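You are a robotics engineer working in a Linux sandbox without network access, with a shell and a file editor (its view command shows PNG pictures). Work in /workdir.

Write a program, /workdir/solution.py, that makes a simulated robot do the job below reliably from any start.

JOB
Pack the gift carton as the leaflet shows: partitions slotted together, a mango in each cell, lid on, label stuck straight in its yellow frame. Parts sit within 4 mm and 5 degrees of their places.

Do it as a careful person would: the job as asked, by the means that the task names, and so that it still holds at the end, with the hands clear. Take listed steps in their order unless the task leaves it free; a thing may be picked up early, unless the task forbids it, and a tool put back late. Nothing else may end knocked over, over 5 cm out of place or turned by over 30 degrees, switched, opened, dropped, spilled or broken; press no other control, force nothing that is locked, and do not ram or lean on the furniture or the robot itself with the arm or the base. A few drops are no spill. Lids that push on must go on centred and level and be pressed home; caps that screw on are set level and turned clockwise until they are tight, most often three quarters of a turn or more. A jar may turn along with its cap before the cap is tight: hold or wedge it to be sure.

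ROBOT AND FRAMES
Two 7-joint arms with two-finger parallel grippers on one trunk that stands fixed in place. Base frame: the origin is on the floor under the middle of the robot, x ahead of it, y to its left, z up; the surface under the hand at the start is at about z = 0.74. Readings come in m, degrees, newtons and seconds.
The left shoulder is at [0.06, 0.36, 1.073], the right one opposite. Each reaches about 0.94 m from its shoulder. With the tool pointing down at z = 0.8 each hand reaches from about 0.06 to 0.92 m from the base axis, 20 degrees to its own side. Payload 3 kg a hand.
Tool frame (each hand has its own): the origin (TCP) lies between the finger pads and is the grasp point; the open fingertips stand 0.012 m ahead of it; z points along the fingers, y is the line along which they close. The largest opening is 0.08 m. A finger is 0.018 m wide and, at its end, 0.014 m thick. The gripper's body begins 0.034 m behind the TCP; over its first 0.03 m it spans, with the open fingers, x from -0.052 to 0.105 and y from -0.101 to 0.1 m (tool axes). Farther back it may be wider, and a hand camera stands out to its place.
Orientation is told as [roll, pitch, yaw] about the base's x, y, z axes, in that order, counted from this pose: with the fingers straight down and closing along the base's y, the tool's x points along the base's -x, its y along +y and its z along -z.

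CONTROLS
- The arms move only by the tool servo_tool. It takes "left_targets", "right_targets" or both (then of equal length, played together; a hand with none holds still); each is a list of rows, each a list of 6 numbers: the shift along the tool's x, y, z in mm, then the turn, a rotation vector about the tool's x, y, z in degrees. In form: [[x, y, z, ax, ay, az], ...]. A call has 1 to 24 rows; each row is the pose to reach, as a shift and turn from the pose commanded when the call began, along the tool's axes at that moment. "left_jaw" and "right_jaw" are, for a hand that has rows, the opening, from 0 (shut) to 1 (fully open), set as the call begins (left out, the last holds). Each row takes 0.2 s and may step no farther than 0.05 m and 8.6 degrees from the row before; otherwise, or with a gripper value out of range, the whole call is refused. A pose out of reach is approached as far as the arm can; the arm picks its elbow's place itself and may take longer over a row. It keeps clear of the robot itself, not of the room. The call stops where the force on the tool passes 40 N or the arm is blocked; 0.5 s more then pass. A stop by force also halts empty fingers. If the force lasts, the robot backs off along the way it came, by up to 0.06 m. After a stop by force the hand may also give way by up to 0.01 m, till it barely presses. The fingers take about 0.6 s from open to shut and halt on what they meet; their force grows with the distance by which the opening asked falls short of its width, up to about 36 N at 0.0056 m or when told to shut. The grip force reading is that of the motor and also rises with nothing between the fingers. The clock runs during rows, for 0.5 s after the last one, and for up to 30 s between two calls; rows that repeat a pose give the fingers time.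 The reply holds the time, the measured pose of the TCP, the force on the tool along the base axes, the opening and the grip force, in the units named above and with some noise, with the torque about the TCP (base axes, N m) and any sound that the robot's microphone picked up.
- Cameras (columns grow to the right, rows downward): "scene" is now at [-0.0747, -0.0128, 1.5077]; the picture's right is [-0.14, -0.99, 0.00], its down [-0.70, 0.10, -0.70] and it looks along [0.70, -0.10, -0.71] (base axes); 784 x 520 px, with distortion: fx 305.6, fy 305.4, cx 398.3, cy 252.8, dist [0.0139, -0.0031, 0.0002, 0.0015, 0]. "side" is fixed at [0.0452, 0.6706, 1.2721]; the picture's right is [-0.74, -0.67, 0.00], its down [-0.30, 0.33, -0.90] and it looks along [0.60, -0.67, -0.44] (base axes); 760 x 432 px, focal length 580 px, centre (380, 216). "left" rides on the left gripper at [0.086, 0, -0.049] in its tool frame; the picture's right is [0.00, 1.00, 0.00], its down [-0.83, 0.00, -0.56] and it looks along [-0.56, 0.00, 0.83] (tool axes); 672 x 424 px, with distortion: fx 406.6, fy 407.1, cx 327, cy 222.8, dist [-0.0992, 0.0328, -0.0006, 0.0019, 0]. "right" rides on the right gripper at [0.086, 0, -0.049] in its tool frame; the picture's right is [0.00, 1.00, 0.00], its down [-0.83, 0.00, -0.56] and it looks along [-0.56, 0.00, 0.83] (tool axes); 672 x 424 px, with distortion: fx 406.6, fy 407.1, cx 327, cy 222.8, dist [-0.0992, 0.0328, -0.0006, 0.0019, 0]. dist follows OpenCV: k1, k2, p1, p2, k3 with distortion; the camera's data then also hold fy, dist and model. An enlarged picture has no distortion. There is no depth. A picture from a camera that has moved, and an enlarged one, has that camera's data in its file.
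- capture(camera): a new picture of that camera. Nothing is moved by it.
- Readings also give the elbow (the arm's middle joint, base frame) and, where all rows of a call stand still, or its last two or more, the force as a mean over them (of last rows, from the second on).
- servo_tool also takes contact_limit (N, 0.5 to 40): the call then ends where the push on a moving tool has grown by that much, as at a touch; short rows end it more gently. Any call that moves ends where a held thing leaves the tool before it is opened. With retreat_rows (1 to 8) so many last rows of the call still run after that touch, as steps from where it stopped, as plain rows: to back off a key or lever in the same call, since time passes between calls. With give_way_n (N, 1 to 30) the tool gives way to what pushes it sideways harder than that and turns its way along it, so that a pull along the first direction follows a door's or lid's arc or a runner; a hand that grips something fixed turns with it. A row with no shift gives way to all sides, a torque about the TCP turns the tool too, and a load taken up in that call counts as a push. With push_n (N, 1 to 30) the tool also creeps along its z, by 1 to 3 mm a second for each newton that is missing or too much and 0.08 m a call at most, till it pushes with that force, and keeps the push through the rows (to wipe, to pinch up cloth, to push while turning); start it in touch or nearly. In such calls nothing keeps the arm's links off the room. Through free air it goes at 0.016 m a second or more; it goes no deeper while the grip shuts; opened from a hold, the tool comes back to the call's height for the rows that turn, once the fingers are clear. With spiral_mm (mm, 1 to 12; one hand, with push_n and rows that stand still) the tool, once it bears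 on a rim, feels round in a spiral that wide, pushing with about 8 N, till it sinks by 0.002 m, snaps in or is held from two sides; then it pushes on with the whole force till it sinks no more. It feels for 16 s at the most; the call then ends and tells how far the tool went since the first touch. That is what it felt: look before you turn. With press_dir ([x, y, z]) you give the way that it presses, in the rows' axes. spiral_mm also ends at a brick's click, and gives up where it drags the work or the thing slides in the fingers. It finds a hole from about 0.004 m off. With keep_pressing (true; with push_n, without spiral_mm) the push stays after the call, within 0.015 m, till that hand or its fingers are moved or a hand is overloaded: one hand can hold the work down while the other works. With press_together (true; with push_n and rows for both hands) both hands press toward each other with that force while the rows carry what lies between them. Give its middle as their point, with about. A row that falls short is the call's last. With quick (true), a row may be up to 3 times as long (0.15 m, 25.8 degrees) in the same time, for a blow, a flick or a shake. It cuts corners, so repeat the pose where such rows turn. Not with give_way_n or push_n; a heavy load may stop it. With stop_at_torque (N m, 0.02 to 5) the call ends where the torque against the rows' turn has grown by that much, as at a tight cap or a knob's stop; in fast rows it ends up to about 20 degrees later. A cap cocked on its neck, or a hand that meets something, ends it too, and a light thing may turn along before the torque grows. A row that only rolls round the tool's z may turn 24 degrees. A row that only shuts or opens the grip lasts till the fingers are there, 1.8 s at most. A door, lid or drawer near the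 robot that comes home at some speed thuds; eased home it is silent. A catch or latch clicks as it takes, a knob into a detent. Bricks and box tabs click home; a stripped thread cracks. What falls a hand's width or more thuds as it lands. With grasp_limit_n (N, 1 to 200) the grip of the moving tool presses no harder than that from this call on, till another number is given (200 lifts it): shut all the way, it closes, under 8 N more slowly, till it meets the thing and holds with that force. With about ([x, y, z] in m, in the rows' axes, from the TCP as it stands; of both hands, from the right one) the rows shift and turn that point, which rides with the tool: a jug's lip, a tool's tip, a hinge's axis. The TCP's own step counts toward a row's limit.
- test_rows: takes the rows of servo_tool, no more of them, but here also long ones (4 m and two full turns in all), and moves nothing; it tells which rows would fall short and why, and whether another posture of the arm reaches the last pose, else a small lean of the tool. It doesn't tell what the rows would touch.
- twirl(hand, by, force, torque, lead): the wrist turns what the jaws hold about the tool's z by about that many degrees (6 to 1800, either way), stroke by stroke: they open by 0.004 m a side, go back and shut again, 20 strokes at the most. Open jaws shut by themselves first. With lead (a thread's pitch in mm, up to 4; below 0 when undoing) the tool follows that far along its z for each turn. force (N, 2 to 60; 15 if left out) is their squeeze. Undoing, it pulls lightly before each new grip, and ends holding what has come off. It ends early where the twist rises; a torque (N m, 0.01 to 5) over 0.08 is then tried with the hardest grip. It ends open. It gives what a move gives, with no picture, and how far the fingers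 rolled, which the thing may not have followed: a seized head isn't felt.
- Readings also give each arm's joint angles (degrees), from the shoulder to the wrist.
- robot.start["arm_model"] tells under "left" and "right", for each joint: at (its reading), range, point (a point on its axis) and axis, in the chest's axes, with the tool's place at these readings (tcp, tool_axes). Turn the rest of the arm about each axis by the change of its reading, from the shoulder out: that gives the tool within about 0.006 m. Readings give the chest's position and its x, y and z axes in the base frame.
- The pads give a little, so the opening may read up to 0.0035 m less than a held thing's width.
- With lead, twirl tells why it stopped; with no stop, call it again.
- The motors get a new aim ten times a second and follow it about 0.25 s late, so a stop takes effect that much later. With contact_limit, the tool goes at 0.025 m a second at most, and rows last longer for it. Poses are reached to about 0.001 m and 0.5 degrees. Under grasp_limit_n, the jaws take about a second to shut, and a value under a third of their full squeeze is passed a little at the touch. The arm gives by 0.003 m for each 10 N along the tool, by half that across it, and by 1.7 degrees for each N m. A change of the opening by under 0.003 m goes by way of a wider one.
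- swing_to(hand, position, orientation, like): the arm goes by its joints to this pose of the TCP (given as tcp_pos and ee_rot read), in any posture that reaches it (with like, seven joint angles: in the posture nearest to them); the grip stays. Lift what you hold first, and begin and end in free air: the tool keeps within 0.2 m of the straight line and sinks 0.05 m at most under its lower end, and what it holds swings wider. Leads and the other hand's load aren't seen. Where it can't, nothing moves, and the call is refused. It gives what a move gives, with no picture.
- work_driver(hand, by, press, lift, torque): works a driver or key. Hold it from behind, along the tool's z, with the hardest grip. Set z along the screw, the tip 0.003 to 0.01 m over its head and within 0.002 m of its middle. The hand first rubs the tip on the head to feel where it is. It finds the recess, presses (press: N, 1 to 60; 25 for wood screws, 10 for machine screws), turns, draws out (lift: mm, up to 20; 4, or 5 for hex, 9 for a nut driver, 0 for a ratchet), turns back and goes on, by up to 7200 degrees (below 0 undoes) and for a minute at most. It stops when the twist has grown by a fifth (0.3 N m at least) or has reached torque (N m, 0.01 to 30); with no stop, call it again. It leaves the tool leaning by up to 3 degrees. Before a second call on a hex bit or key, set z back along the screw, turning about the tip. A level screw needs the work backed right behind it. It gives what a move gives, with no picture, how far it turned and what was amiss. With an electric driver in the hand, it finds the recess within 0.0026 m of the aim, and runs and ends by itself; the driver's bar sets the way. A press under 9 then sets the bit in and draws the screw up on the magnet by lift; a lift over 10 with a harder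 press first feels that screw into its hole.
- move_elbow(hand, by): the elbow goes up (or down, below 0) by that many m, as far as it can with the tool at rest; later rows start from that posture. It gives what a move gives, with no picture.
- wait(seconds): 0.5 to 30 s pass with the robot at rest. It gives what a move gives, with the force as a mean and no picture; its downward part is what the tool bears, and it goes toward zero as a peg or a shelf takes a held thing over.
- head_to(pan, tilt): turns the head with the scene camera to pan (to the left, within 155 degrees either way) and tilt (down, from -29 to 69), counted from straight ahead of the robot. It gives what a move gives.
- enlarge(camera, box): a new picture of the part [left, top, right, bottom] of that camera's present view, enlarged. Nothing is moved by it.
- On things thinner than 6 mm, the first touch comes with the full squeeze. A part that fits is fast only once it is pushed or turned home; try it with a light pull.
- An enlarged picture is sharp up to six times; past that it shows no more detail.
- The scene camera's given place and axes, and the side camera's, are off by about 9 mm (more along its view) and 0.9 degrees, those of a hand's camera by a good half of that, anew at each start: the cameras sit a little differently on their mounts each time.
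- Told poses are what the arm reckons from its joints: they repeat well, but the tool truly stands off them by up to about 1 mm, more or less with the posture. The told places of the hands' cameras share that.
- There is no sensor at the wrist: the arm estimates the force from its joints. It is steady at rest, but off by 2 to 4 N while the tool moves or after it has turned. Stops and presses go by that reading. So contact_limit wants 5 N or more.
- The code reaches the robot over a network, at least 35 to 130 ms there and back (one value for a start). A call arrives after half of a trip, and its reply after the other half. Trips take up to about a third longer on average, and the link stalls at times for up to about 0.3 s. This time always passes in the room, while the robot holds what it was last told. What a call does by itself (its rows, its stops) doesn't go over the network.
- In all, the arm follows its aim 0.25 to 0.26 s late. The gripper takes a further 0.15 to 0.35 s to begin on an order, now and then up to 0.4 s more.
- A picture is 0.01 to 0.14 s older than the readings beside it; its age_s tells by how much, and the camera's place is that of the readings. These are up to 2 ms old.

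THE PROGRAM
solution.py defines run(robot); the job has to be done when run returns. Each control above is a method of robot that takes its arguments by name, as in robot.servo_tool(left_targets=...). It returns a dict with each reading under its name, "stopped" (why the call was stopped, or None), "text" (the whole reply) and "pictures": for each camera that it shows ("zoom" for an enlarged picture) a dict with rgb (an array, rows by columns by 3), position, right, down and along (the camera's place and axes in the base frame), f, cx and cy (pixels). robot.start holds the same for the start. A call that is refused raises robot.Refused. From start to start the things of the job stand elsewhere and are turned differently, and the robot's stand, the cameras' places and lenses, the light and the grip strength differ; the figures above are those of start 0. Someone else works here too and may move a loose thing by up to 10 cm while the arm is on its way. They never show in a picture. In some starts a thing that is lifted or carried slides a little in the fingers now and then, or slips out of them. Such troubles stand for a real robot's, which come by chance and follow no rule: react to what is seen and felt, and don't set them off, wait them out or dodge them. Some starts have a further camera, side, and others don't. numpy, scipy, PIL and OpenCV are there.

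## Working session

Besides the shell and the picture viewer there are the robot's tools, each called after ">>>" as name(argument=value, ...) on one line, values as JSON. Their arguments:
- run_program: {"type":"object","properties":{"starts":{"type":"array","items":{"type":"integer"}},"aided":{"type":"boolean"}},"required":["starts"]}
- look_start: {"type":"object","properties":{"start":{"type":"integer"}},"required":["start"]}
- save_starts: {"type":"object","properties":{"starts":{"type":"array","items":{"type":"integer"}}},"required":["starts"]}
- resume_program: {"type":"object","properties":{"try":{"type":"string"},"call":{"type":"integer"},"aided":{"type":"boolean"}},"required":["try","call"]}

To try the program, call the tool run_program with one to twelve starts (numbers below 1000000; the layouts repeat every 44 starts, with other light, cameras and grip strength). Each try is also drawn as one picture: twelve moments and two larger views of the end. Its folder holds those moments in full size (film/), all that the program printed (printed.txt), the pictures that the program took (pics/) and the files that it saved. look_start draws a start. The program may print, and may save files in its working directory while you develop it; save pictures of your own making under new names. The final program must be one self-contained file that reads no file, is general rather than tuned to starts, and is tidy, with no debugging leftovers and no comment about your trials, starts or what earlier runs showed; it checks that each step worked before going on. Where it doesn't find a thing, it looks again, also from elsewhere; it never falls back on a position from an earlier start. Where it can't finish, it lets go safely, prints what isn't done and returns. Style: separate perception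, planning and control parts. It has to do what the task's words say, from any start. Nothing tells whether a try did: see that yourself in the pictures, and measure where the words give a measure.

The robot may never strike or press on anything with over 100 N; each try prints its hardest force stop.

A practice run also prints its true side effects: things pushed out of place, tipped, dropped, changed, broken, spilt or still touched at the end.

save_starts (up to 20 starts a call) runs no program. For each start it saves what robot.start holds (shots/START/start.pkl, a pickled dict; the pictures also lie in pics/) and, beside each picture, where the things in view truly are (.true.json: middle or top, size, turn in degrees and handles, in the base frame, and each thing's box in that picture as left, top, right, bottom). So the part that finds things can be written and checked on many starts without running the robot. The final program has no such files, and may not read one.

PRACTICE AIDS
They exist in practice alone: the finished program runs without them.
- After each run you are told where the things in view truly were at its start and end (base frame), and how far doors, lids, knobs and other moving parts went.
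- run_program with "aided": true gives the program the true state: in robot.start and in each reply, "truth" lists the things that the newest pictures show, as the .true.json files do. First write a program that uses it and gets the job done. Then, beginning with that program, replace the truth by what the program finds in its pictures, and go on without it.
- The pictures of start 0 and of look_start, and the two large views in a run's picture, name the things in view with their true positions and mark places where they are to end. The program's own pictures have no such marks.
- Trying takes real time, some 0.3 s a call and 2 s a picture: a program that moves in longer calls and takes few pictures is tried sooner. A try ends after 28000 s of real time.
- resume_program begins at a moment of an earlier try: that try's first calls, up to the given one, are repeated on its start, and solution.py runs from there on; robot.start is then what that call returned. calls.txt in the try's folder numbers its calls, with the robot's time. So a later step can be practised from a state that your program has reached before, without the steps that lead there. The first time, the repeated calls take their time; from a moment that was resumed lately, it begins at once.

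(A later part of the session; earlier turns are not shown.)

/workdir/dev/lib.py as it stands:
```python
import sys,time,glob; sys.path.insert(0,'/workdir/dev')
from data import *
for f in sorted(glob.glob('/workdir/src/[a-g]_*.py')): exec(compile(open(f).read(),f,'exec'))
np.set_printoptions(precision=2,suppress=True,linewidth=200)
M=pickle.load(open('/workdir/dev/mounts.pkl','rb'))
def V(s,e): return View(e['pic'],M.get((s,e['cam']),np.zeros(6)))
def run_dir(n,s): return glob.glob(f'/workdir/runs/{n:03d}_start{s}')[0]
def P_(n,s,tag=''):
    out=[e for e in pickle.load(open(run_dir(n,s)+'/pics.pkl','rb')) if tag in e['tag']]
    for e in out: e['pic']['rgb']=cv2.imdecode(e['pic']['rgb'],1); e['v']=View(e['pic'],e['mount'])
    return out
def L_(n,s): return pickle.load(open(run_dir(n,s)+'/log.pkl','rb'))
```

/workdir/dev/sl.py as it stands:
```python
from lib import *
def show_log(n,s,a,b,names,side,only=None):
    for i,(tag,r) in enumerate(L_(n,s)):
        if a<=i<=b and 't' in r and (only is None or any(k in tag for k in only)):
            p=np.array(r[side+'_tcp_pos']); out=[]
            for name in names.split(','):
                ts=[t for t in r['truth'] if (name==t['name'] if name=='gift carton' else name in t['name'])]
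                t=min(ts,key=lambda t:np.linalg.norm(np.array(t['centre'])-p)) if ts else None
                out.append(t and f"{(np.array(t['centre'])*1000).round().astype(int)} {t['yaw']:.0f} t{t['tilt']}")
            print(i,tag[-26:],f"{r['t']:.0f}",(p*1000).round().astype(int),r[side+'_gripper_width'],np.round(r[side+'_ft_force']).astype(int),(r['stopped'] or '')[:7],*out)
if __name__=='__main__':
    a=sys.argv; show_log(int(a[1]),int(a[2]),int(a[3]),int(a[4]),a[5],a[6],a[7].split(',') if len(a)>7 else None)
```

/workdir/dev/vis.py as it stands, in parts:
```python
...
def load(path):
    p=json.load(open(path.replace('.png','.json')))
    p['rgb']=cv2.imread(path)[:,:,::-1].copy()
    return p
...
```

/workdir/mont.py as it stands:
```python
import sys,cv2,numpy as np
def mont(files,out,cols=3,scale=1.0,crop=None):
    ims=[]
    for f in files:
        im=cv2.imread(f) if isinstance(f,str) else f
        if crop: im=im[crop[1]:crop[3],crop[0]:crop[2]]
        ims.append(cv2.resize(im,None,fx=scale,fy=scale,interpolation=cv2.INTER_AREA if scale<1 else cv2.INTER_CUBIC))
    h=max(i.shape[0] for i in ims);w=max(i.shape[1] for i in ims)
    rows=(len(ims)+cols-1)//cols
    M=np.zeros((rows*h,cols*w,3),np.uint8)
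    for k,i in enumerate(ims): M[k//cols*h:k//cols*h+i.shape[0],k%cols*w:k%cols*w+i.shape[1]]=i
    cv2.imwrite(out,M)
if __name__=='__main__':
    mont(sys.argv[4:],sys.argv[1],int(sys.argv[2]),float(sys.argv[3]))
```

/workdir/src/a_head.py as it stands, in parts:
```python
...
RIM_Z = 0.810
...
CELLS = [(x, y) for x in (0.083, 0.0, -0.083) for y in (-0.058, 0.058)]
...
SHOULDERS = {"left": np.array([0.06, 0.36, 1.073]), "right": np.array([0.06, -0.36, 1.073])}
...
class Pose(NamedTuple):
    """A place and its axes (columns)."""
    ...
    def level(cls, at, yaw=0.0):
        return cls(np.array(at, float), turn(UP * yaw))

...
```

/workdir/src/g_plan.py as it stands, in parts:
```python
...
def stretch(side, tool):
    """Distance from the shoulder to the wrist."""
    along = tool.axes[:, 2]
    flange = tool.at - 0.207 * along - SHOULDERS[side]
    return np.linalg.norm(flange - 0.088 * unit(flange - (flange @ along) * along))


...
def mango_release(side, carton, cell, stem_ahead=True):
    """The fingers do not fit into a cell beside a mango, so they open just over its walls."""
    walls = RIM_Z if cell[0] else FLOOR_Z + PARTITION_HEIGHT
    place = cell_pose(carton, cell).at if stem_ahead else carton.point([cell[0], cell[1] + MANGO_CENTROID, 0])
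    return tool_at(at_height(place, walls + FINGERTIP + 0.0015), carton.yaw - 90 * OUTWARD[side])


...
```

>>> run_program(starts=[24,26,27,28,29,30,31,32,33,34], aided=true)

```text
start 24: the program ran to its end; ended at 221 s after 136 calls; force stops 0; side effects: none; picture: runs/029_start24/film.png
truly, at the start (base frame, m): two-slot partition middle [0.695, 0.205, 0.774], turned 0.0 degrees; one-slot partition middle [0.695, 0.24, 0.774], turned 0.0 degrees; one-slot partition middle [0.695, 0.275, 0.774], turned 0.0 degrees; gift mango middle [0.585, 0.345, 0.773], turned 2.0 degrees; gift mango middle [0.586, 0.444, 0.773], turned 175.0 degrees; gift mango middle [0.7, 0.352, 0.772], turned -4.0 degrees; gift mango middle [0.703, 0.435, 0.773], turned 1.0 degrees; gift mango middle [0.821, 0.355, 0.773], turned -178.0 degrees; gift mango middle [0.82, 0.436, 0.773], turned -4.0 degrees; carton lid middle [0.603, -0.346, 0.773], turned -87.0 degrees; class label middle [0.847, -0.26, 0.808], turned -90.0 degrees; gift carton middle [0.695, 0.04, 0.779], turned -90.0 degrees; gift carton board middle [0.695, 0.04, 0.774], turned -90.0 degrees
truly, at the end (base frame, m): two-slot partition middle [0.694, 0.04, 0.778], turned 0.0 degrees; one-slot partition middle [0.736, 0.04, 0.778], turned -90.0 degrees; one-slot partition middle [0.653, 0.04, 0.778], turned -90.0 degrees; gift mango middle [0.585, 0.345, 0.773], turned 2.0 degrees; gift mango middle [0.586, 0.444, 0.773], turned 175.0 degrees; gift mango middle [0.7, 0.352, 0.772], turned -4.0 degrees; gift mango middle [0.703, 0.435, 0.773], turned 1.0 degrees; gift mango middle [0.821, 0.355, 0.773], turned -178.0 degrees; gift mango middle [0.82, 0.436, 0.773], turned -4.0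 degrees; carton lid middle [0.603, -0.346, 0.773], turned -87.0 degrees; class label middle [0.847, -0.26, 0.808], turned -90.0 degrees; folded orange t-shirt middle [0.693, 0.658, 0.769], turned -89.0 degrees; folded orange t-shirt middle [0.687, 0.663, 0.75], turned -91.0 degrees
a mango in each cell: a cell is out of reach
a mango in each cell: a cell is out of reach
a mango in each cell: a cell is out of reach
a mango in each cell: a cell is out of reach
a mango in each cell: a cell is out of reach
a mango in each cell: a cell is out of reach
a mango in each cell: a cell is out of reach
a mango in each cell: a cell is out of reach
a mango in each cell: a cell is out of reach
a mango in each cell: a cell is out of reach
a mango in each cell: a cell is out of reach
a mango in each cell: a cell is out of reach
Not done: a mango in each cell, the lid, the label

start 26: the program ran to its end; ended at 282 s after 173 calls; force stops 0; side effects: none; picture: runs/029_start26/film.png
truly, at the start (base frame, m): two-slot partition middle [0.695, 0.105, 0.774], turned 0.0 degrees; one-slot partition middle [0.695, 0.14, 0.774], turned 0.0 degrees; one-slot partition middle [0.695, 0.175, 0.774], turned 0.0 degrees; gift mango middle [0.585, 0.245, 0.773], turned 2.0 degrees; gift mango middle [0.586, 0.344, 0.773], turned 175.0 degrees; gift mango middle [0.7, 0.252, 0.772], turned -4.0 degrees; gift mango middle [0.703, 0.335, 0.773], turned 1.0 degrees; gift mango middle [0.821, 0.254, 0.773], turned -178.0 degrees; gift mango middle [0.82, 0.335, 0.773], turned -4.0 degrees; carton lid middle [0.568, -0.407, 0.774], turned -128.0 degrees; class label middle [0.847, -0.36, 0.808], turned -90.0 degrees; gift carton middle [0.695, -0.06, 0.779], turned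 -90.0 degrees; gift carton board middle [0.695, -0.06, 0.774], turned -90.0 degrees; folded orange t-shirt middle [0.694, 0.557, 0.769], turned -89.0 degrees; folded orange t-shirt middle [0.688, 0.563, 0.75], turned -91.0 degrees; gift carton leaflet middle [0.992, -0.047, 0.873], turned -92.0 degrees
truly, at the end (base frame, m): two-slot partition middle [0.695, -0.059, 0.778], turned 0.0 degrees; one-slot partition middle [0.736, -0.059, 0.778], turned -90.0 degrees; one-slot partition middle [0.653, -0.059, 0.778], turned -90.0 degrees; gift mango middle [0.778, -0.119, 0.777], turned -89.0 degrees; gift mango middle [0.586, 0.344, 0.773], turned 175.0 degrees; gift mango middle [0.7, 0.252, 0.772], turned -4.0 degrees; gift mango middle [0.703, 0.335, 0.773], turned 1.0 degrees; gift mango middle [0.821, 0.254, 0.773], turned -178.0 degrees; gift mango middle [0.82, 0.335, 0.773], turned -4.0 degrees; carton lid middle [0.568, -0.407, 0.774], turned -128.0 degrees; class label middle [0.847, -0.36, 0.808], turned -90.0 degrees; folded orange t-shirt middle [0.694, 0.557, 0.769], turned -89.0 degrees; folded orange t-shirt middle [0.688, 0.563, 0.75], turned -91.0 degrees
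a mango in each cell: a cell is out of reach
a mango in each cell: a cell is out of reach
a mango in each cell: a cell is out of reach
a mango in each cell: a cell is out of reach
a mango in each cell: a cell is out of reach
a mango in each cell: a cell is out of reach
a mango in each cell: a cell is out of reach
a mango in each cell: a cell is out of reach
a mango in each cell: a cell is out of reach
a mango in each cell: a cell is out of reach
a mango in each cell: a cell is out of reach
a mango in each cell: a cell is out of reach
Not done: a mango in each cell, the lid, the label

start 27: the program ran to its end; ended at 550 s after 390 calls; force stops 0; side effects: none; picture: runs/029_start27/film.png
truly, at the start (base frame, m): two-slot partition middle [0.645, 0.105, 0.774], turned 0.0 degrees; one-slot partition middle [0.645, 0.14, 0.774], turned 0.0 degrees; one-slot partition middle [0.645, 0.175, 0.774], turned 0.0 degrees; gift mango middle [0.535, 0.245, 0.773], turned 2.0 degrees; gift mango middle [0.536, 0.344, 0.773], turned 175.0 degrees; gift mango middle [0.65, 0.252, 0.772], turned -4.0 degrees; gift mango middle [0.653, 0.335, 0.773], turned 1.0 degrees; gift mango middle [0.771, 0.254, 0.773], turned -178.0 degrees; gift mango middle [0.77, 0.335, 0.773], turned -4.0 degrees; carton lid middle [0.6, -0.426, 0.774], turned 63.0 degrees; class label middle [0.797, -0.36, 0.808], turned -90.0 degrees; gift carton middle [0.645, -0.06, 0.779], turned -90.0 degrees; gift carton board middle [0.645, -0.06, 0.774], turned -90.0 degrees; folded orange t-shirt middle [0.644, 0.557, 0.769], turned -89.0 degrees; folded orange t-shirt middle [0.638, 0.563, 0.75], turned -91.0 degrees
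truly, at the end (base frame, m): two-slot partition middle [0.645, -0.06, 0.778], turned 0.0 degrees; one-slot partition middle [0.687, -0.06, 0.778], turned -90.0 degrees; one-slot partition middle [0.604, -0.06, 0.778], turned -90.0 degrees; gift mango middle [0.729, -0.123, 0.777], turned -91.0 degrees; gift mango middle [0.736, 0.001, 0.776], turned -93.0 degrees; gift mango middle [0.646, 0.0, 0.776], turned -90.0 degrees; gift mango middle [0.645, -0.118, 0.777], turned -93.0 degrees; gift mango middle [0.562, -0.001, 0.777], turned -93.0 degrees; gift mango middle [0.563, -0.118, 0.777], turned -93.0 degrees; carton lid middle [0.645, -0.059, 0.81], turned -90.0 degrees; class label middle [0.579, -0.063, 0.813], turned -90.0 degrees; folded orange t-shirt middle [0.644, 0.557, 0.769], turned -89.0 degrees; folded orange t-shirt middle [0.638, 0.563, 0.75], turned -91.0 degrees
The label is 4.3 mm and 0.2 degrees off its place.
the label: it is not straight in its frame
The label is 4.3 mm and 0.2 degrees off its place.
the label: it is not straight in its frame
The label is 4.3 mm and 0.2 degrees off its place.
the label: it is not straight in its frame
The label is 4.3 mm and 0.2 degrees off its place.
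the label: it is not straight in its frame
Not done: the label

start 28: the program ran to its end; ended at 453 s after 308 calls; force stops 0; side effects: none; picture: runs/029_start28/film.png
truly, at the start (base frame, m): two-slot partition middle [0.645, 0.055, 0.774], turned 0.0 degrees; one-slot partition middle [0.645, 0.09, 0.774], turned 0.0 degrees; one-slot partition middle [0.645, 0.125, 0.774], turned 0.0 degrees; gift mango middle [0.535, 0.195, 0.773], turned 2.0 degrees; gift mango middle [0.536, 0.294, 0.773], turned 175.0 degrees; gift mango middle [0.65, 0.202, 0.772], turned -4.0 degrees; gift mango middle [0.653, 0.285, 0.773], turned 1.0 degrees; gift mango middle [0.771, 0.204, 0.773], turned -178.0 degrees; gift mango middle [0.77, 0.285, 0.773], turned -4.0 degrees; carton lid middle [0.574, -0.428, 0.774], turned 61.0 degrees; class label middle [0.797, -0.41, 0.808], turned -90.0 degrees; gift carton middle [0.645, -0.11, 0.779], turned -90.0 degrees; gift carton board middle [0.645, -0.11, 0.774], turned -90.0 degrees; folded orange t-shirt middle [0.644, 0.507, 0.769], turned -89.0 degrees; folded orange t-shirt middle [0.638, 0.513, 0.75], turned -91.0 degrees; gift carton leaflet middle [0.944, -0.105, 0.873], turned -91.0 degrees
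truly, at the end (base frame, m): two-slot partition middle [0.643, -0.107, 0.778], turned 0.0 degrees; one-slot partition middle [0.684, -0.107, 0.778], turned -90.0 degrees; one-slot partition middle [0.602, -0.107, 0.778], turned -90.0 degrees; gift mango middle [0.725, -0.168, 0.777], turned -88.0 degrees; gift mango middle [0.725, -0.046, 0.777], turned -92.0 degrees; gift mango middle [0.643, -0.048, 0.776], turned -90.0 degrees; gift mango middle [0.643, -0.163, 0.777], turned -93.0 degrees; gift mango middle [0.56, -0.047, 0.777], turned -93.0 degrees; gift mango middle [0.561, -0.165, 0.777], turned -93.0 degrees; carton lid middle [0.642, -0.106, 0.81], turned -90.0 degrees; class label middle [0.577, -0.105, 0.813], turned -90.0 degrees; folded orange t-shirt middle [0.644, 0.507, 0.769], turned -89.0 degrees; folded orange t-shirt middle [0.638, 0.513, 0.75], turned -91.0 degrees
The label is 1.1 mm and 0.1 degrees off its place.
The carton is packed.

start 29: the program ran to its end; ended at 212 s after 136 calls; force stops 0; side effects: none; picture: runs/029_start29/film.png
truly, at the start (base frame, m): two-slot partition middle [0.695, 0.205, 0.774], turned 0.0 degrees; one-slot partition middle [0.695, 0.24, 0.774], turned 0.0 degrees; one-slot partition middle [0.695, 0.275, 0.774], turned 0.0 degrees; gift mango middle [0.585, 0.345, 0.773], turned 2.0 degrees; gift mango middle [0.586, 0.444, 0.773], turned 175.0 degrees; gift mango middle [0.7, 0.352, 0.772], turned -4.0 degrees; gift mango middle [0.703, 0.435, 0.773], turned 1.0 degrees; gift mango middle [0.821, 0.354, 0.773], turned -178.0 degrees; gift mango middle [0.82, 0.435, 0.773], turned -4.0 degrees; carton lid middle [0.635, -0.283, 0.774], turned 89.0 degrees; class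 label middle [0.847, -0.26, 0.808], turned -90.0 degrees; gift carton middle [0.695, 0.04, 0.779], turned -90.0 degrees; gift carton board middle [0.695, 0.04, 0.774], turned -90.0 degrees; folded orange t-shirt middle [0.694, 0.657, 0.769], turned -89.0 degrees; folded orange t-shirt middle [0.688, 0.663, 0.75], turned -91.0 degrees
truly, at the end (base frame, m): two-slot partition middle [0.694, 0.042, 0.778], turned 0.0 degrees; one-slot partition middle [0.736, 0.042, 0.778], turned -90.0 degrees; one-slot partition middle [0.653, 0.041, 0.778], turned -90.0 degrees; gift mango middle [0.585, 0.345, 0.773], turned 2.0 degrees; gift mango middle [0.586, 0.444, 0.773], turned 175.0 degrees; gift mango middle [0.7, 0.352, 0.772], turned -4.0 degrees; gift mango middle [0.703, 0.435, 0.773], turned 1.0 degrees; gift mango middle [0.821, 0.354, 0.773], turned -178.0 degrees; gift mango middle [0.82, 0.435, 0.773], turned -4.0 degrees; carton lid middle [0.635, -0.283, 0.774], turned 89.0 degrees; class label middle [0.847, -0.26, 0.808], turned -90.0 degrees; folded orange t-shirt middle [0.694, 0.657, 0.769], turned -89.0 degrees; folded orange t-shirt middle [0.688, 0.663, 0.75], turned -91.0 degrees
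a mango in each cell: a cell is out of reach
a mango in each cell: a cell is out of reach
a mango in each cell: a cell is out of reach
a mango in each cell: a cell is out of reach
a mango in each cell: a cell is out of reach
a mango in each cell: a cell is out of reach
a mango in each cell: a cell is out of reach
a mango in each cell: a cell is out of reach
a mango in each cell: a cell is out of reach
a mango in each cell: a cell is out of reach
a mango in each cell: a cell is out of reach
a mango in each cell: a cell is out of reach
Not done: a mango in each cell, the lid, the label

start 30: the program ran to its end; ended at 557 s after 334 calls; force stops 0; side effects: none; picture: runs/029_start30/film.png
truly, at the start (base frame, m): two-slot partition middle [0.695, 0.055, 0.774], turned 0.0 degrees; one-slot partition middle [0.695, 0.09, 0.774], turned 0.0 degrees; one-slot partition middle [0.695, 0.125, 0.774], turned 0.0 degrees; gift mango middle [0.585, 0.195, 0.773], turned 2.0 degrees; gift mango middle [0.586, 0.294, 0.773], turned 175.0 degrees; gift mango middle [0.7, 0.202, 0.772], turned -4.0 degrees; gift mango middle [0.703, 0.285, 0.773], turned 1.0 degrees; gift mango middle [0.821, 0.204, 0.773], turned -178.0 degrees; gift mango middle [0.82, 0.285, 0.773], turned -4.0 degrees; carton lid middle [0.637, -0.456, 0.774], turned 10.0 degrees; class label middle [0.847, -0.41, 0.808], turned -90.0 degrees; gift carton middle [0.695, -0.11, 0.779], turned -90.0 degrees; gift carton board middle [0.695, -0.11, 0.774], turned -90.0 degrees; folded orange t-shirt middle [0.694, 0.507, 0.769], turned -89.0 degrees; folded orange t-shirt middle [0.688, 0.513, 0.75], turned -91.0 degrees; gift carton leaflet middle [0.988, -0.171, 0.873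], turned -91.0 degrees
truly, at the end (base frame, m): two-slot partition middle [0.695, -0.111, 0.778], turned 0.0 degrees; one-slot partition middle [0.737, -0.111, 0.778], turned 90.0 degrees; one-slot partition middle [0.653, -0.112, 0.778], turned -90.0 degrees; gift mango middle [0.778, -0.172, 0.777], turned -89.0 degrees; gift mango middle [0.779, -0.055, 0.777], turned -91.0 degrees; gift mango middle [0.694, -0.17, 0.776], turned -91.0 degrees; gift mango middle [0.695, -0.052, 0.777], turned -94.0 degrees; gift mango middle [0.613, -0.052, 0.777], turned -93.0 degrees; gift mango middle [0.613, -0.167, 0.777], turned -94.0 degrees; carton lid middle [0.637, -0.456, 0.774], turned 10.0 degrees; class label middle [0.847, -0.41, 0.808], turned -90.0 degrees; folded orange t-shirt middle [0.694, 0.507, 0.769], turned -89.0 degrees; folded orange t-shirt middle [0.688, 0.513, 0.75], turned -91.0 degrees
the lid: the fingers met something on their way down
the lid: the fingers met something on their way down
the lid: the fingers met something on their way down
the lid: the fingers met something on their way down
the lid: the fingers met something on their way down
the lid: the fingers met something on their way down
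Not done: the lid, the label

start 31: the program ran to its end; ended at 174 s after 124 calls; force stops 0; side effects: none; picture: runs/029_start31/film.png
truly, at the start (base frame, m): two-slot partition middle [0.645, 0.105, 0.774], turned 0.0 degrees; one-slot partition middle [0.645, 0.14, 0.774], turned 0.0 degrees; one-slot partition middle [0.645, 0.175, 0.774], turned 0.0 degrees; gift mango middle [0.535, 0.245, 0.773], turned 2.0 degrees; gift mango middle [0.536, 0.344, 0.773], turned 175.0 degrees; gift mango middle [0.438, 0.104, 0.765], turned 133.0 degrees; gift mango middle [0.653, 0.335, 0.773], turned 1.0 degrees; gift mango middle [0.771, 0.255, 0.773], turned -178.0 degrees; gift mango middle [0.77, 0.336, 0.773], turned -4.0 degrees; carton lid middle [0.587, -0.442, 0.774], turned 23.0 degrees; class label middle [0.797, -0.36, 0.808], turned -90.0 degrees; gift carton middle [0.645, -0.06, 0.779], turned -90.0 degrees; gift carton board middle [0.645, -0.06, 0.774], turned -90.0 degrees
truly, at the end (base frame, m): two-slot partition middle [0.645, -0.061, 0.778], turned 0.0 degrees; one-slot partition middle [0.658, 0.018, 0.793], turned -32.0 degrees; one-slot partition middle [0.645, 0.175, 0.774], turned 0.0 degrees; gift mango middle [0.535, 0.245, 0.773], turned 2.0 degrees; gift mango middle [0.536, 0.344, 0.773], turned 175.0 degrees; gift mango middle [0.438, 0.104, 0.765], turned 133.0 degrees; gift mango middle [0.653, 0.335, 0.773], turned 1.0 degrees; gift mango middle [0.771, 0.255, 0.773], turned -178.0 degrees; gift mango middle [0.77, 0.336, 0.773], turned -4.0 degrees; carton lid middle [0.587, -0.442, 0.774], turned 23.0 degrees; class label middle [0.797, -0.36, 0.808], turned -90.0 degrees; folded orange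 t-shirt middle [0.643, 0.558, 0.769], turned -89.0 degrees; folded orange t-shirt middle [0.637, 0.563, 0.75], turned -91.0 degrees
the far cross partition: it slipped out of the fingers
the far cross partition: the fingers met something on their way down
the far cross partition: the fingers met something on their way down
the far cross partition: the fingers met something on their way down
the far cross partition: the fingers met something on their way down
the far cross partition: the fingers met something on their way down
Not done: the far cross partition, the near cross partition, a mango in each cell, the lid, the label

start 32: the program ran to its end; ended at 431 s after 286 calls; force stops 0; side effects: none; picture: runs/029_start32/film.png
truly, at the start (base frame, m): two-slot partition middle [0.645, 0.105, 0.774], turned 0.0 degrees; one-slot partition middle [0.645, 0.14, 0.774], turned 0.0 degrees; one-slot partition middle [0.645, 0.175, 0.774], turned 0.0 degrees; gift mango middle [0.535, 0.245, 0.773], turned 2.0 degrees; gift mango middle [0.536, 0.344, 0.773], turned 175.0 degrees; gift mango middle [0.65, 0.252, 0.772], turned -4.0 degrees; gift mango middle [0.653, 0.335, 0.773], turned 1.0 degrees; gift mango middle [0.771, 0.254, 0.773], turned -178.0 degrees; gift mango middle [0.77, 0.335, 0.773], turned -4.0 degrees; carton lid middle [0.601, -0.436, 0.774], turned 109.0 degrees; class label middle [0.797, -0.36, 0.808], turned -90.0 degrees; gift carton middle [0.645, -0.06, 0.779], turned -90.0 degrees; gift carton board middle [0.645, -0.06, 0.774], turned -90.0 degrees; folded orange t-shirt middle [0.644, 0.557, 0.769], turned -89.0 degrees; folded orange t-shirt middle [0.638, 0.563, 0.75], turned -91.0 degrees
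truly, at the end (base frame, m): two-slot partition middle [0.644, -0.06, 0.778], turned 0.0 degrees; one-slot partition middle [0.685, -0.06, 0.778], turned -90.0 degrees; one-slot partition middle [0.603, -0.061, 0.778], turned -90.0 degrees; gift mango middle [0.727, -0.12, 0.777], turned -89.0 degrees; gift mango middle [0.727, -0.001, 0.777], turned -94.0 degrees; gift mango middle [0.643, 0.0, 0.776], turned -90.0 degrees; gift mango middle [0.651, -0.115, 0.776], turned -93.0 degrees; gift mango middle [0.56, -0.002, 0.777], turned -93.0 degrees; gift mango middle [0.561, -0.117, 0.777], turned -93.0 degrees; carton lid middle [0.644, -0.059, 0.81], turned -90.0 degrees; class label middle [0.577, -0.059, 0.813], turned -90.0 degrees; folded orange t-shirt middle [0.644, 0.557, 0.769], turned -89.0 degrees; folded orange t-shirt middle [0.638, 0.563, 0.75], turned -91.0 degrees
The label is 0.8 mm and 0.2 degrees off its place.
The carton is packed.

start 33: the program ran to its end; ended at 517 s after 343 calls; force stops 0; side effects: none; picture: runs/029_start33/film.png
truly, at the start (base frame, m): two-slot partition middle [0.645, 0.005, 0.774], turned 0.0 degrees; one-slot partition middle [0.645, 0.04, 0.774], turned 0.0 degrees; one-slot partition middle [0.645, 0.075, 0.774], turned 0.0 degrees; gift mango middle [0.535, 0.145, 0.773], turned 2.0 degrees; gift mango middle [0.536, 0.244, 0.773], turned 175.0 degrees; gift mango middle [0.436, 0.01, 0.765], turned 113.0 degrees; gift mango middle [0.653, 0.235, 0.773], turned 1.0 degrees; gift mango middle [0.771, 0.154, 0.773], turned -178.0 degrees; gift mango middle [0.77, 0.235, 0.773], turned -4.0 degrees; carton lid middle [0.589, -0.532, 0.774], turned -96.0 degrees; class label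 middle [0.797, -0.46, 0.808], turned -90.0 degrees; gift carton middle [0.645, -0.16, 0.779], turned -90.0 degrees; gift carton board middle [0.645, -0.16, 0.774], turned -90.0 degrees; folded orange t-shirt middle [0.644, 0.457, 0.769], turned -89.0 degrees; folded orange t-shirt middle [0.638, 0.463, 0.75], turned -91.0 degrees; gift carton leaflet middle [0.944, -0.187, 0.873], turned -91.0 degrees
truly, at the end (base frame, m): two-slot partition middle [0.645, -0.16, 0.778], turned -1.0 degrees; one-slot partition middle [0.686, -0.16, 0.778], turned 89.0 degrees; one-slot partition middle [0.603, -0.16, 0.778], turned -91.0 degrees; gift mango middle [0.734, -0.22, 0.776], turned -89.0 degrees; gift mango middle [0.73, -0.106, 0.777], turned -91.0 degrees; gift mango middle [0.562, -0.097, 0.777], turned 87.0 degrees; gift mango middle [0.645, -0.219, 0.776], turned -91.0 degrees; gift mango middle [0.563, -0.22, 0.777], turned -95.0 degrees; gift mango middle [0.646, -0.1, 0.777], turned -95.0 degrees; carton lid middle [0.645, -0.159, 0.81], turned -91.0 degrees; class label middle [0.578, -0.16, 0.813], turned -91.0 degrees; folded orange t-shirt middle [0.644, 0.457, 0.769], turned -89.0 degrees; folded orange t-shirt middle [0.638, 0.463, 0.75], turned -91.0 degrees
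the lid: it slipped out of the fingers
The label is 2.0 mm and 0.2 degrees off its place.
The carton is packed.

start 34: the program ran to its end; ended at 441 s after 295 calls; force stops 0; side effects: none; picture: runs/029_start34/film.png
truly, at the start (base frame, m): two-slot partition middle [0.645, 0.105, 0.774], turned 0.0 degrees; one-slot partition middle [0.645, 0.14, 0.774], turned 0.0 degrees; one-slot partition middle [0.645, 0.175, 0.774], turned 0.0 degrees; gift mango middle [0.535, 0.245, 0.773], turned 2.0 degrees; gift mango middle [0.536, 0.344, 0.773], turned 175.0 degrees; gift mango middle [0.65, 0.252, 0.772], turned -4.0 degrees; gift mango middle [0.653, 0.335, 0.773], turned 1.0 degrees; gift mango middle [0.771, 0.254, 0.773], turned -178.0 degrees; gift mango middle [0.77, 0.335, 0.773], turned -4.0 degrees; carton lid middle [0.564, -0.446, 0.773], turned 22.0 degrees; class label middle [0.797, -0.36, 0.808], turned -90.0 degrees; gift carton middle [0.645, -0.06, 0.779], turned -90.0 degrees; gift carton board middle [0.645, -0.06, 0.774], turned -90.0 degrees; folded orange t-shirt middle [0.644, 0.557, 0.769], turned -89.0 degrees; folded orange t-shirt middle [0.638, 0.563, 0.75], turned -91.0 degrees
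truly, at the end (base frame, m): two-slot partition middle [0.644, -0.059, 0.778], turned 0.0 degrees; one-slot partition middle [0.686, -0.059, 0.778], turned -90.0 degrees; one-slot partition middle [0.602, -0.059, 0.778], turned -90.0 degrees; gift mango middle [0.726, -0.12, 0.777], turned -88.0 degrees; gift mango middle [0.726, 0.001, 0.777], turned -94.0 degrees; gift mango middle [0.644, 0.001, 0.776], turned -90.0 degrees; gift mango middle [0.645, -0.116, 0.777], turned -92.0 degrees; gift mango middle [0.561, -0.002, 0.777], turned -92.0 degrees; gift mango middle [0.562, -0.117, 0.777], turned -92.0 degrees; carton lid middle [0.644, -0.057, 0.81], turned -90.0 degrees; class label middle [0.576, -0.055, 0.813], turned -90.0 degrees; folded orange t-shirt middle [0.644, 0.557, 0.769], turned -89.0 degrees; folded orange t-shirt middle [0.638, 0.563, 0.75], turned -91.0 degrees
The label is 3.0 mm and 0.3 degrees off its place.
The carton is packed.
```

```bash
cd /workdir && ls runs | grep 029 && cat dev/data.py && cd dev && python - <<'E'
from lib import *
for c in [(0.695,0.04),(0.695,-0.01),(0.695,-0.06),(0.695,-0.11),(0.695,-0.16),(0.645,0.04),(0.645,-0.16)]:
    carton=Pose.level([*c,RIM_Z],0)
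    print(c,[(cell,[round(stretch(s,mango_release(s,carton,cell)),3) for s in SHOULDERS]) for cell in CELLS[:4]])
E
```

```text
029_start24
029_start26
029_start27
029_start28
029_start29
029_start30
029_start31
029_start32
029_start33
029_start34
import pickle,glob,cv2,numpy as np,sys
sys.path.insert(0,'/workdir')
from mont import mont
def pics(d,tag=None):
    out=[]
    for e in pickle.load(open(d+'/pics.pkl','rb')):
        if tag is None or e['tag'] in tag.split(','):
            e['pic']['rgb']=cv2.imdecode(e['pic']['rgb'],1); out.append(e)
    return out
RUNS={int(d.split('start')[1]):d for d in sorted(glob.glob('/workdir/runs/02[01]_*'))}
def show(ims,cols,scale,crop=None): mont([np.ascontiguousarray(i[:,:,::-1]) for i in ims],'/tmp/m.png',cols,scale,crop)
np.set_printoptions(precision=2,suppress=True,linewidth=200)
def tr(e,name,near=None):
    ts=[t for t in e['truth'] if (t['name']==name if name=='gift carton' else name in t['name'])]
    if near is not None: ts.sort(key=lambda t:np.linalg.norm(np.array(t['centre'])[:2]-np.array(near)[:2]))
    return ts[0] if ts else None
def draw(v,pts,col=(255,0,255),im=None):
    im=v.rgb.astype(np.uint8).copy() if im is None else im
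    for u in v.project(pts): cv2.circle(im,(int(u[0]*16),int(u[1]*16)),12,col,-1,cv2.LINE_AA,4)
    return im
(0.695, 0.04) [((0.083, -0.058), [np.float64(0.726), np.float64(0.707)]), ((0.083, 0.058), [np.float64(0.679), np.float64(0.763)]), ((0.0, -0.058), [np.float64(0.654), np.float64(0.634)]), ((0.0, 0.058), [np.float64(0.602), np.float64(0.695)])]
(0.695, -0.01) [((0.083, -0.058), [np.float64(0.751), np.float64(0.687)]), ((0.083, 0.058), [np.float64(0.697), np.float64(0.738)]), ((0.0, -0.058), [np.float64(0.681), np.float64(0.612)]), ((0.0, 0.058), [np.float64(0.623), np.float64(0.667)])]
(0.695, -0.06) [((0.083, -0.058), [np.float64(0.777), np.float64(0.67)]), ((0.083, 0.058), [np.float64(0.719), np.float64(0.714)]), ((0.0, -0.058), [np.float64(0.71), np.float64(0.592)]), ((0.0, 0.058), [np.float64(0.646), np.float64(0.641)])]
(0.695, -0.11) [((0.083, -0.058), [np.float64(0.806), np.float64(0.656)]), ((0.083, 0.058), [np.float64(0.743), np.float64(0.693)]), ((0.0, -0.058), [np.float64(0.741), np.float64(0.577)]), ((0.0, 0.058), [np.float64(0.672), np.float64(0.618)])]
(0.695, -0.16) [((0.083, -0.058), [np.float64(0.837), np.float64(0.645)]), ((0.083, 0.058), [np.float64(0.769), np.float64(0.675)]), ((0.0, -0.058), [np.float64(0.774), np.float64(0.564)]), ((0.0, 0.058), [np.float64(0.701), np.float64(0.598)])]
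(0.645, 0.04) [((0.083, -0.058), [np.float64(0.682), np.float64(0.662)]), ((0.083, 0.058), [np.float64(0.632), np.float64(0.721)]), ((0.0, -0.058), [np.float64(0.612), np.float64(0.59)]), ((0.0, 0.058), [np.float64(0.556), np.float64(0.655)])]
(0.645, -0.16) [((0.083, -0.058), [np.float64(0.798), np.float64(0.596)]), ((0.083, 0.058), [np.float64(0.727), np.float64(0.628)]), ((0.0, -0.058), [np.float64(0.738), np.float64(0.516)]), ((0.0, 0.058), [np.float64(0.661), np.float64(0.552)])]
```

```bash
cd /workdir/dev && python sl.py 29 30 270 300 "carton lid" right
```

```text
270 ose_lid/take_lid/take/feel 444 [ 642 -453  861] 0.0396 [ 0 -1  1]  [ 637 -456  774] 10 t0
271 _main/let_go/release 445 [ 642 -453  861] 0.0514 [ 0 -1  2]  [ 637 -456  774] 10 t0
272 _main/let_go/rise/go 446 [ 643 -453  916] 0.0514 [ 0  0 -1]  [ 637 -456  774] 10 t0
273 _lid/search/look/travel/go 451 [ 560 -444 1031] 0.0514 [ 0 -1  0]  [ 637 -456  774] 10 t0
274 _lid/search/look/travel/go 452 [ 539 -441 1060] 0.0514 [0 1 1]  [ 637 -456  774] 10 t0
276 k_at_carton/look/travel/go 456 [ 695 -191 1048] 0.0514 [-2  0  0]  [ 637 -456  774] 10 t0
278 ose_lid/take_lid/travel/go 460 [ 647 -456  916] 0.0396 [ 0 -1  1]  [ 637 -456  774] 10 t0
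279 ose_lid/take_lid/travel/go 462 [ 647 -456  893] 0.0396 [0 0 1]  [ 637 -456  774] 10 t0
281 close_lid/take_lid/take/go 463 [ 646 -454  885] 0.0396 [-1  1 -1]  [ 637 -456  774] 10 t0
282 ose_lid/take_lid/take/feel 465 [ 642 -453  862] 0.0396 [0 0 2]  [ 637 -456  774] 10 t0
283 _main/let_go/release 466 [ 643 -453  862] 0.0518 [0 0 2]  [ 637 -456  774] 10 t0
284 _main/let_go/rise/go 467 [ 643 -453  915] 0.0518 [ 1 -2  2]  [ 637 -456  774] 10 t0
285 _lid/search/look/travel/go 472 [ 560 -444 1031] 0.0518 [2 0 0]  [ 637 -456  774] 10 t0
286 _lid/search/look/travel/go 474 [ 539 -441 1060] 0.0518 [1 0 1]  [ 637 -456  774] 10 t0
288 k_at_carton/look/travel/go 478 [ 694 -191 1045] 0.0518 [ 1 -2  1]  [ 637 -456  774] 10 t0
290 ose_lid/take_lid/travel/go 481 [ 648 -456  915] 0.0403 [ 2 -1 -1]  [ 637 -456  774] 10 t0
291 ose_lid/take_lid/travel/go 483 [ 646 -455  892] 0.0403 [3 0 3]  [ 637 -456  774] 10 t0
293 close_lid/take_lid/take/go 484 [ 644 -454  884] 0.0403 [ 0 -1  1]  [ 637 -456  774] 10 t0
294 ose_lid/take_lid/take/feel 486 [ 643 -452  861] 0.0403 [ 1 -1  3]  [ 637 -456  774] 10 t0
295 _main/let_go/release 488 [ 643 -452  861] 0.0525 [ 0 -2  0]  [ 637 -456  774] 10 t0
296 _main/let_go/rise/go 489 [ 643 -453  916] 0.0525 [ 1 -2 -1]  [ 637 -456  774] 10 t0
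297 _lid/search/look/travel/go 494 [ 559 -444 1031] 0.0525 [1 1 2]  [ 637 -456  774] 10 t0
298 _lid/search/look/travel/go 495 [ 540 -442 1060] 0.0525 [1 2 0]  [ 637 -456  774] 10 t0
300 k_at_carton/look/travel/go 499 [ 693 -191 1047] 0.0525 [2 1 1]  [ 637 -456  774] 10 t0
```

```bash
cd /workdir/dev && python - <<'E'
from lib import *
L=L_(29,30)
for i in range(262,273):
    tag,r=L[i]
    if 't' in r: print(i,tag[-30:],r['right_tcp_pos'],r['right_ee_rot'],r['right_joint angles'],r['right_elbow'])
print(L[270][1]['text'][:900]); print(L[269][1]['text'][:500])
import pickle
st=pickle.load(open('/workdir/shots/0/start.pkl','rb')); print([j['range'] for j in st['arm_model']['right']['joints']] if 'joints' in st['arm_model']['right'] else st['arm_model']['right'])
E
```

```text
262 lose_lid/search/look/travel/go [0.5392, -0.4404, 1.0603] [0.2, 0.0, 0.1] [-94.6, -45.9, 72.6, 128.0, 45.3, 75.1, -43.6] [0.1551, -0.1569, 1.3108]
264 /look_at_carton/look/travel/go [0.6952, -0.1908, 1.0445] [0.3, 0.1, 89.4] [-112.7, -40.2, 111.6, 92.6, 38.5, 74.4, -96.9] [0.2181, -0.1799, 1.295]
266 n/close_lid/take_lid/travel/go [0.6484, -0.4558, 0.9165] [0.3, 0.0, -170.3] [-161.9, -22.0, 151.6, 116.5, 14.2, 44.8, -208.4] [0.248, -0.3401, 1.339]
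267 n/close_lid/take_lid/travel/go [0.647, -0.4551, 0.8935] [0.2, 0.0, -170.4] [-163.6, -24.0, 153.7, 117.2, 15.2, 42.0, -208.9] [0.2581, -0.34, 1.3318]
269 ain/close_lid/take_lid/take/go [0.6456, -0.4543, 0.8845] [0.3, 0.0, -170.4] [-163.6, -24.7, 153.9, 117.7, 16.0, 40.9, -209.4] [0.2618, -0.338, 1.3291]
270 n/close_lid/take_lid/take/feel [0.6424, -0.4533, 0.8613] [1.0, -0.3, -171.3] [-163.1, -27.2, 154.0, 118.3, 17.2, 38.2, -209.1] [0.2719, -0.334, 1.32]
271 _main/let_go/release [0.6425, -0.4533, 0.8613] [1.0, -0.3, -171.3] [-163.1, -27.2, 154.0, 118.3, 17.2, 38.2, -209.1] [0.2719, -0.334, 1.32]
272 _main/let_go/rise/go [0.643, -0.4534, 0.9155] [1.0, -0.3, -171.3] [-155.7, -22.5, 145.5, 117.7, 16.5, 44.6, -208.7] [0.2471, -0.327, 1.3391]
t: 444.1
left_tcp_pos: [0.4516, 0.5, 1.0522]
left_ee_rot: [0.2, -0.4, -0.2]
left_ft_force: [2.5, -0.5, -3.3]
left_torque: [0.12, 0.07, 0.22]
left_gripper_width: 0.0614
left_grasp_force: 0.1
left_joint angles: [-26.5, -22.0, 6.6, 144.6, 2.9, 56.9, -22.2]
left_elbow: [0.0261, 0.3332, 1.3971]
right_tcp_pos: [0.6424, -0.4533, 0.8613]
right_ee_rot: [1.0, -0.3, -171.3]
right_ft_force: [-0.4, -0.9, 1.1]
right_torque: [0.18, -0.04, -0.05]
right_gripper_width: 0.0396
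right_grasp_force: 0.1
right_joint angles: [-163.1, -27.2, 154.0, 118.3, 17.2, 38.2, -209.1]
right_elbow: [0.2719, -0.334, 1.32]
right hand out of reach, approached as far as the arm can: row 6 (row 6: joint 1, 7 at its end (1 is at the shoulder); short by 0.006 m and 1.0 degrees)
right joints allow a turn about the tool's z of: [350.0, 0.0]
chest position: [-0.0001, 0.0001, 1.0729]
chest axes: [[1.0, 0.0, 0.0], [0.0, 1.0, 0.0], [0.0
t: 442.3
left_tcp_pos: [0.4517, 0.5, 1.0521]
left_ee_rot: [0.2, -0.3, -0.2]
left_ft_force: [2.4, -0.4, -3.5]
left_torque: [0.18, -0.03, 0.23]
left_gripper_width: 0.0614
left_grasp_force: 0.1
left_joint angles: [-26.5, -22.0, 6.6, 144.6, 2.9, 56.9, -22.2]
left_elbow: [0.0261, 0.3332, 1.3971]
right_tcp_pos: [0.6456, -0.4543, 0.8845]
right_ee_rot: [0.3, 0.0, -170.4]
right_ft_force: [1.3, 1.2, -0.1]
right_torque: [-0.3, 0.12, 0.21]
right_gripper_width: 0.0396
right_grasp_force: 0.0
right_joint angle
{'at': [16.93, 5.94, 5.29, 113.39, -0.62, 60.7, 22.52], 'range': [[-164.0, 164.0], [-99.0, 99.0], [-164.0, 164.0], [6.0, 174.0], [-164.0, 164.0], [-33.0, 179.0], [-209.0, 119.0]], 'point': [[0.06, -0.36, 0.0], [0.06, -0.36, 0.0], [0.0913, -0.3505, 0.3143], [0.1673, -0.3194, 0.3058], [0.5143, -0.1767, 0.1898], [0.5143, -0.1767, 0.1898], [0.5956, -0.143, 0.0827]], 'axis': [[0.0, 0.0, 1.0], [-0.2912, 0.9567, 0.0], [0.0991, 0.0302, 0.9946], [-0.3777, 0.9259, 0.0095], [0.8056, 0.3337, -0.4895], [-0.3826, 0.9239, 0.0001], [-0.0001, 0.0, -1.0]], 'slides': [False, False, False, False, False, False, False], 'tcp': [0.5956, -0.143, -0.0173], 'tool_axes': [[-1.0, 0.0005, 0.0001], [0.0005, 1.0, 0.0], [-0.0001, 0.0, -1.0]]}
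```

```bash
cd /workdir/dev && python - <<'E'
from lib import *
import re
lim=np.array([[-164.0, 164.0], [-99.0, 99.0], [-164.0, 164.0], [6.0, 174.0], [-164.0, 164.0], [-33.0, 179.0], [-209.0, 119.0]])
for d in sorted(glob.glob('/workdir/runs/02[239]_*')):
    L=pickle.load(open(d+'/log.pkl','rb')); out=[]
    for side in ('left','right'):
        J=np.array([r[side+'_joint angles'] for t,r in L if 't' in r]); out.append(f"{side[0]} j1 {J[:,0].min():.0f}..{J[:,0].max():.0f} j3 {J[:,2].min():.0f}..{J[:,2].max():.0f} j4>{J[:,3].min():.0f} j7 {J[:,6].min():.0f}..{J[:,6].max():.0f}")
    short=[(i,t[-24:]) for i,(t,r) in enumerate(L) if 'out of reach' in r.get('text','')]
    print(d[-11:],*out,len(short),short[:2])
L=L_(29,30); last=None
for i,(tag,r) in enumerate(L[:265]):
    if 't' in r:
        j=np.array(r['right_joint angles'])
        if last is None or abs(j[0]-last[0])>22: print(i,tag[-40:],r['right_tcp_pos'],round(r['right_ee_rot'][2]),j.round(),r['right_elbow']); last=j
E
```

```text
/022_start1 l j1 -33..27 j3 -12..46 j4>67 j7 -186..99 r j1 -62..43 j3 -18..56 j4>54 j7 -141..88 0 []
023_start10 l j1 -54..35 j3 -14..52 j4>53 j7 -48..102 r j1 -129..18 j3 -17..136 j4>67 j7 -101..90 0 []
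023_start11 l j1 -31..31 j3 -12..45 j4>52 j7 -186..99 r j1 -52..45 j3 -26..44 j4>56 j7 -159..86 0 []
023_start12 l j1 -42..24 j3 -10..48 j4>70 j7 -54..93 r j1 -10..38 j3 -30..9 j4>74 j7 -64..85 0 []
023_start13 l j1 -21..27 j3 -12..38 j4>74 j7 -49..99 r j1 -20..17 j3 -14..27 j4>96 j7 -66..89 0 []
023_start14 l j1 -59..12 j3 -8..56 j4>62 j7 -159..93 r j1 -18..55 j3 -33..20 j4>56 j7 -169..92 0 []
/023_start7 l j1 -47..26 j3 -13..46 j4>54 j7 -184..92 r j1 -16..44 j3 -22..22 j4>51 j7 -64..87 0 []
/023_start8 l j1 -32..27 j3 -12..46 j4>68 j7 -185..99 r j1 -57..40 j3 -13..59 j4>55 j7 -115..89 0 []
/023_start9 l j1 -29..28 j3 -12..43 j4>68 j7 -185..99 r j1 -59..40 j3 -14..58 j4>56 j7 -114..89 0 []
029_start24 l j1 -43..15 j3 -7..46 j4>78 j7 -59..90 r j1 -14..37 j3 -26..16 j4>64 j7 -59..90 0 []
029_start26 l j1 -35..32 j3 -15..42 j4>55 j7 -54..94 r j1 -22..22 j3 -15..23 j4>69 j7 -68..86 0 []
029_start27 l j1 -31..30 j3 -13..43 j4>67 j7 -186..99 r j1 -35..46 j3 -29..40 j4>54 j7 -118..113 0 []
029_start28 l j1 -24..38 j3 -17..38 j4>52 j7 -180..101 r j1 -56..38 j3 -16..56 j4>59 j7 -113..119 0 []
029_start29 l j1 -39..18 j3 -8..43 j4>79 j7 -59..90 r j1 -17..35 j3 -26..19 j4>63 j7 -59..90 0 []
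029_start30 l j1 -29..34 j3 -14..40 j4>53 j7 -176..97 r j1 -164..31 j3 -15..154 j4>54 j7 -210..82 12 [(269, 'ose_lid/take_lid/take/go'), (270, 'e_lid/take_lid/take/feel')]
029_start31 l j1 -30..27 j3 -11..40 j4>73 j7 -48..99 r j1 -4..36 j3 -30..10 j4>98 j7 -69..86 0 []
029_start32 l j1 -32..30 j3 -12..43 j4>67 j7 -185..99 r j1 -42..44 j3 -26..45 j4>56 j7 -117..86 0 []
029_start33 l j1 -29..39 j3 -17..48 j4>53 j7 -147..103 r j1 -149..36 j3 -14..143 j4>55 j7 -138..80 0 []
029_start34 l j1 -32..30 j3 -12..44 j4>68 j7 -186..99 r j1 -42..45 j3 -25..44 j4>56 j7 -117..119 0 []
0 start [0.6263, -0.1608, 0.9962] 0 [ 15.  13.   5. 112.  -2.  54.  20.] [0.2059, -0.314, 1.361]
15 _main/get_bearings/use/park/travel/go [0.4495, -0.5, 1.0489] 0 [-21. -22.   1. 145.   0.  56. -20.] [0.022, -0.3439, 1.397]
48 _partition/take_partition/look/travel/go [0.6166, 0.0903, 1.0269] 0 [ 18.  36.  28.  78. -17.  70.  48.] [0.2781, -0.246, 1.288]
59 tion/slot_in/carry_over_carton/travel/go [0.737, -0.1776, 0.9148] 90 [-18.  44.  41.  89. -29.  58. -59.] [0.328, -0.3881, 1.2571]
69 _main/fit_partition/use/park/travel/go [0.4498, -0.5004, 1.0512] 0 [-42. -24.  22. 145.  10.  58. -28.] [0.0389, -0.3, 1.393]
95 _mango/take_mango/outline_from/travel/go [0.5482, 0.2553, 0.9637] 10 [ 31.  58.  41.  54. -35.  75.  54.] [0.291, -0.1578, 1.1858]
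105 s/pack_mango/carry_over_carton/travel/go [0.7771, -0.1912, 0.8905] 90 [-19.  57.  48.  76. -43.  66. -57.] [0.3591, -0.3958, 1.2]
114 ck_mango/bring_nearer/use/park/travel/go [0.4508, -0.5006, 1.0493] 0 [-73. -34.  49. 143.  28.  63. -43.] [0.0821, -0.218, 1.3659]
134 _mango/take_mango/outline_from/travel/go [0.384, -0.1306, 0.9547] 90 [-28. -33.  66. 152.  40.  51. -84.] [-0.0342, -0.226, 1.3559]
136 _mango/take_mango/outline_from/travel/go [0.4557, -0.1152, 0.9357] 83 [-54. -22.  87. 142.  32.  44. -75.] [0.0592, -0.219, 1.367]
138 ck_mangoes/pack_mango/take_mango/take/go [0.4548, -0.1079, 0.8171] 86 [-87. -30. 126. 140.  50.  32. -89.] [0.117, -0.157, 1.3232]
143 s/pack_mango/carry_over_carton/travel/go [0.7783, -0.0774, 0.8891] 90 [-133.  -64.  133.   61.   44.   71.  -85.] [0.313, -0.1739, 1.1622]
152 ck_mango/bring_nearer/use/park/travel/go [0.4519, -0.5017, 1.0512] 0 [-82. -40.  56. 142.  35.  67. -48.] [0.1049, -0.1861, 1.3462]
171 _mango/take_mango/outline_from/travel/go [0.3838, -0.1301, 0.9547] 90 [-34. -42.  71. 151.  49.  57. -90.] [-0.0549, -0.19, 1.3269]
173 _mango/take_mango/outline_from/travel/go [0.4544, -0.1151, 0.935] 88 [-56. -34.  88. 140.  46.  52. -89.] [0.0298, -0.1692, 1.3371]
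175 ck_mangoes/pack_mango/take_mango/take/go [0.4542, -0.1086, 0.8173] 90 [-79. -38. 118. 138.  60.  39. -98.] [0.087, -0.124, 1.2979]
180 s/pack_mango/carry_over_carton/travel/go [0.6941, -0.1926, 0.8894] 90 [-116.  -51.  121.  100.   50.   60. -104.] [0.244, -0.148, 1.2408]
188 ck_mangoes/pack_mango/use/park/travel/go [0.4495, -0.4996, 1.0489] 0 [-89. -49.  61. 142.  44.  73. -55.] [0.13, -0.1469, 1.31]
264 /close_lid/look_at_carton/look/travel/go [0.6952, -0.1908, 1.0445] 89 [-113.  -40.  112.   93.   38.   74.  -97.] [0.2181, -0.1799, 1.295]
```

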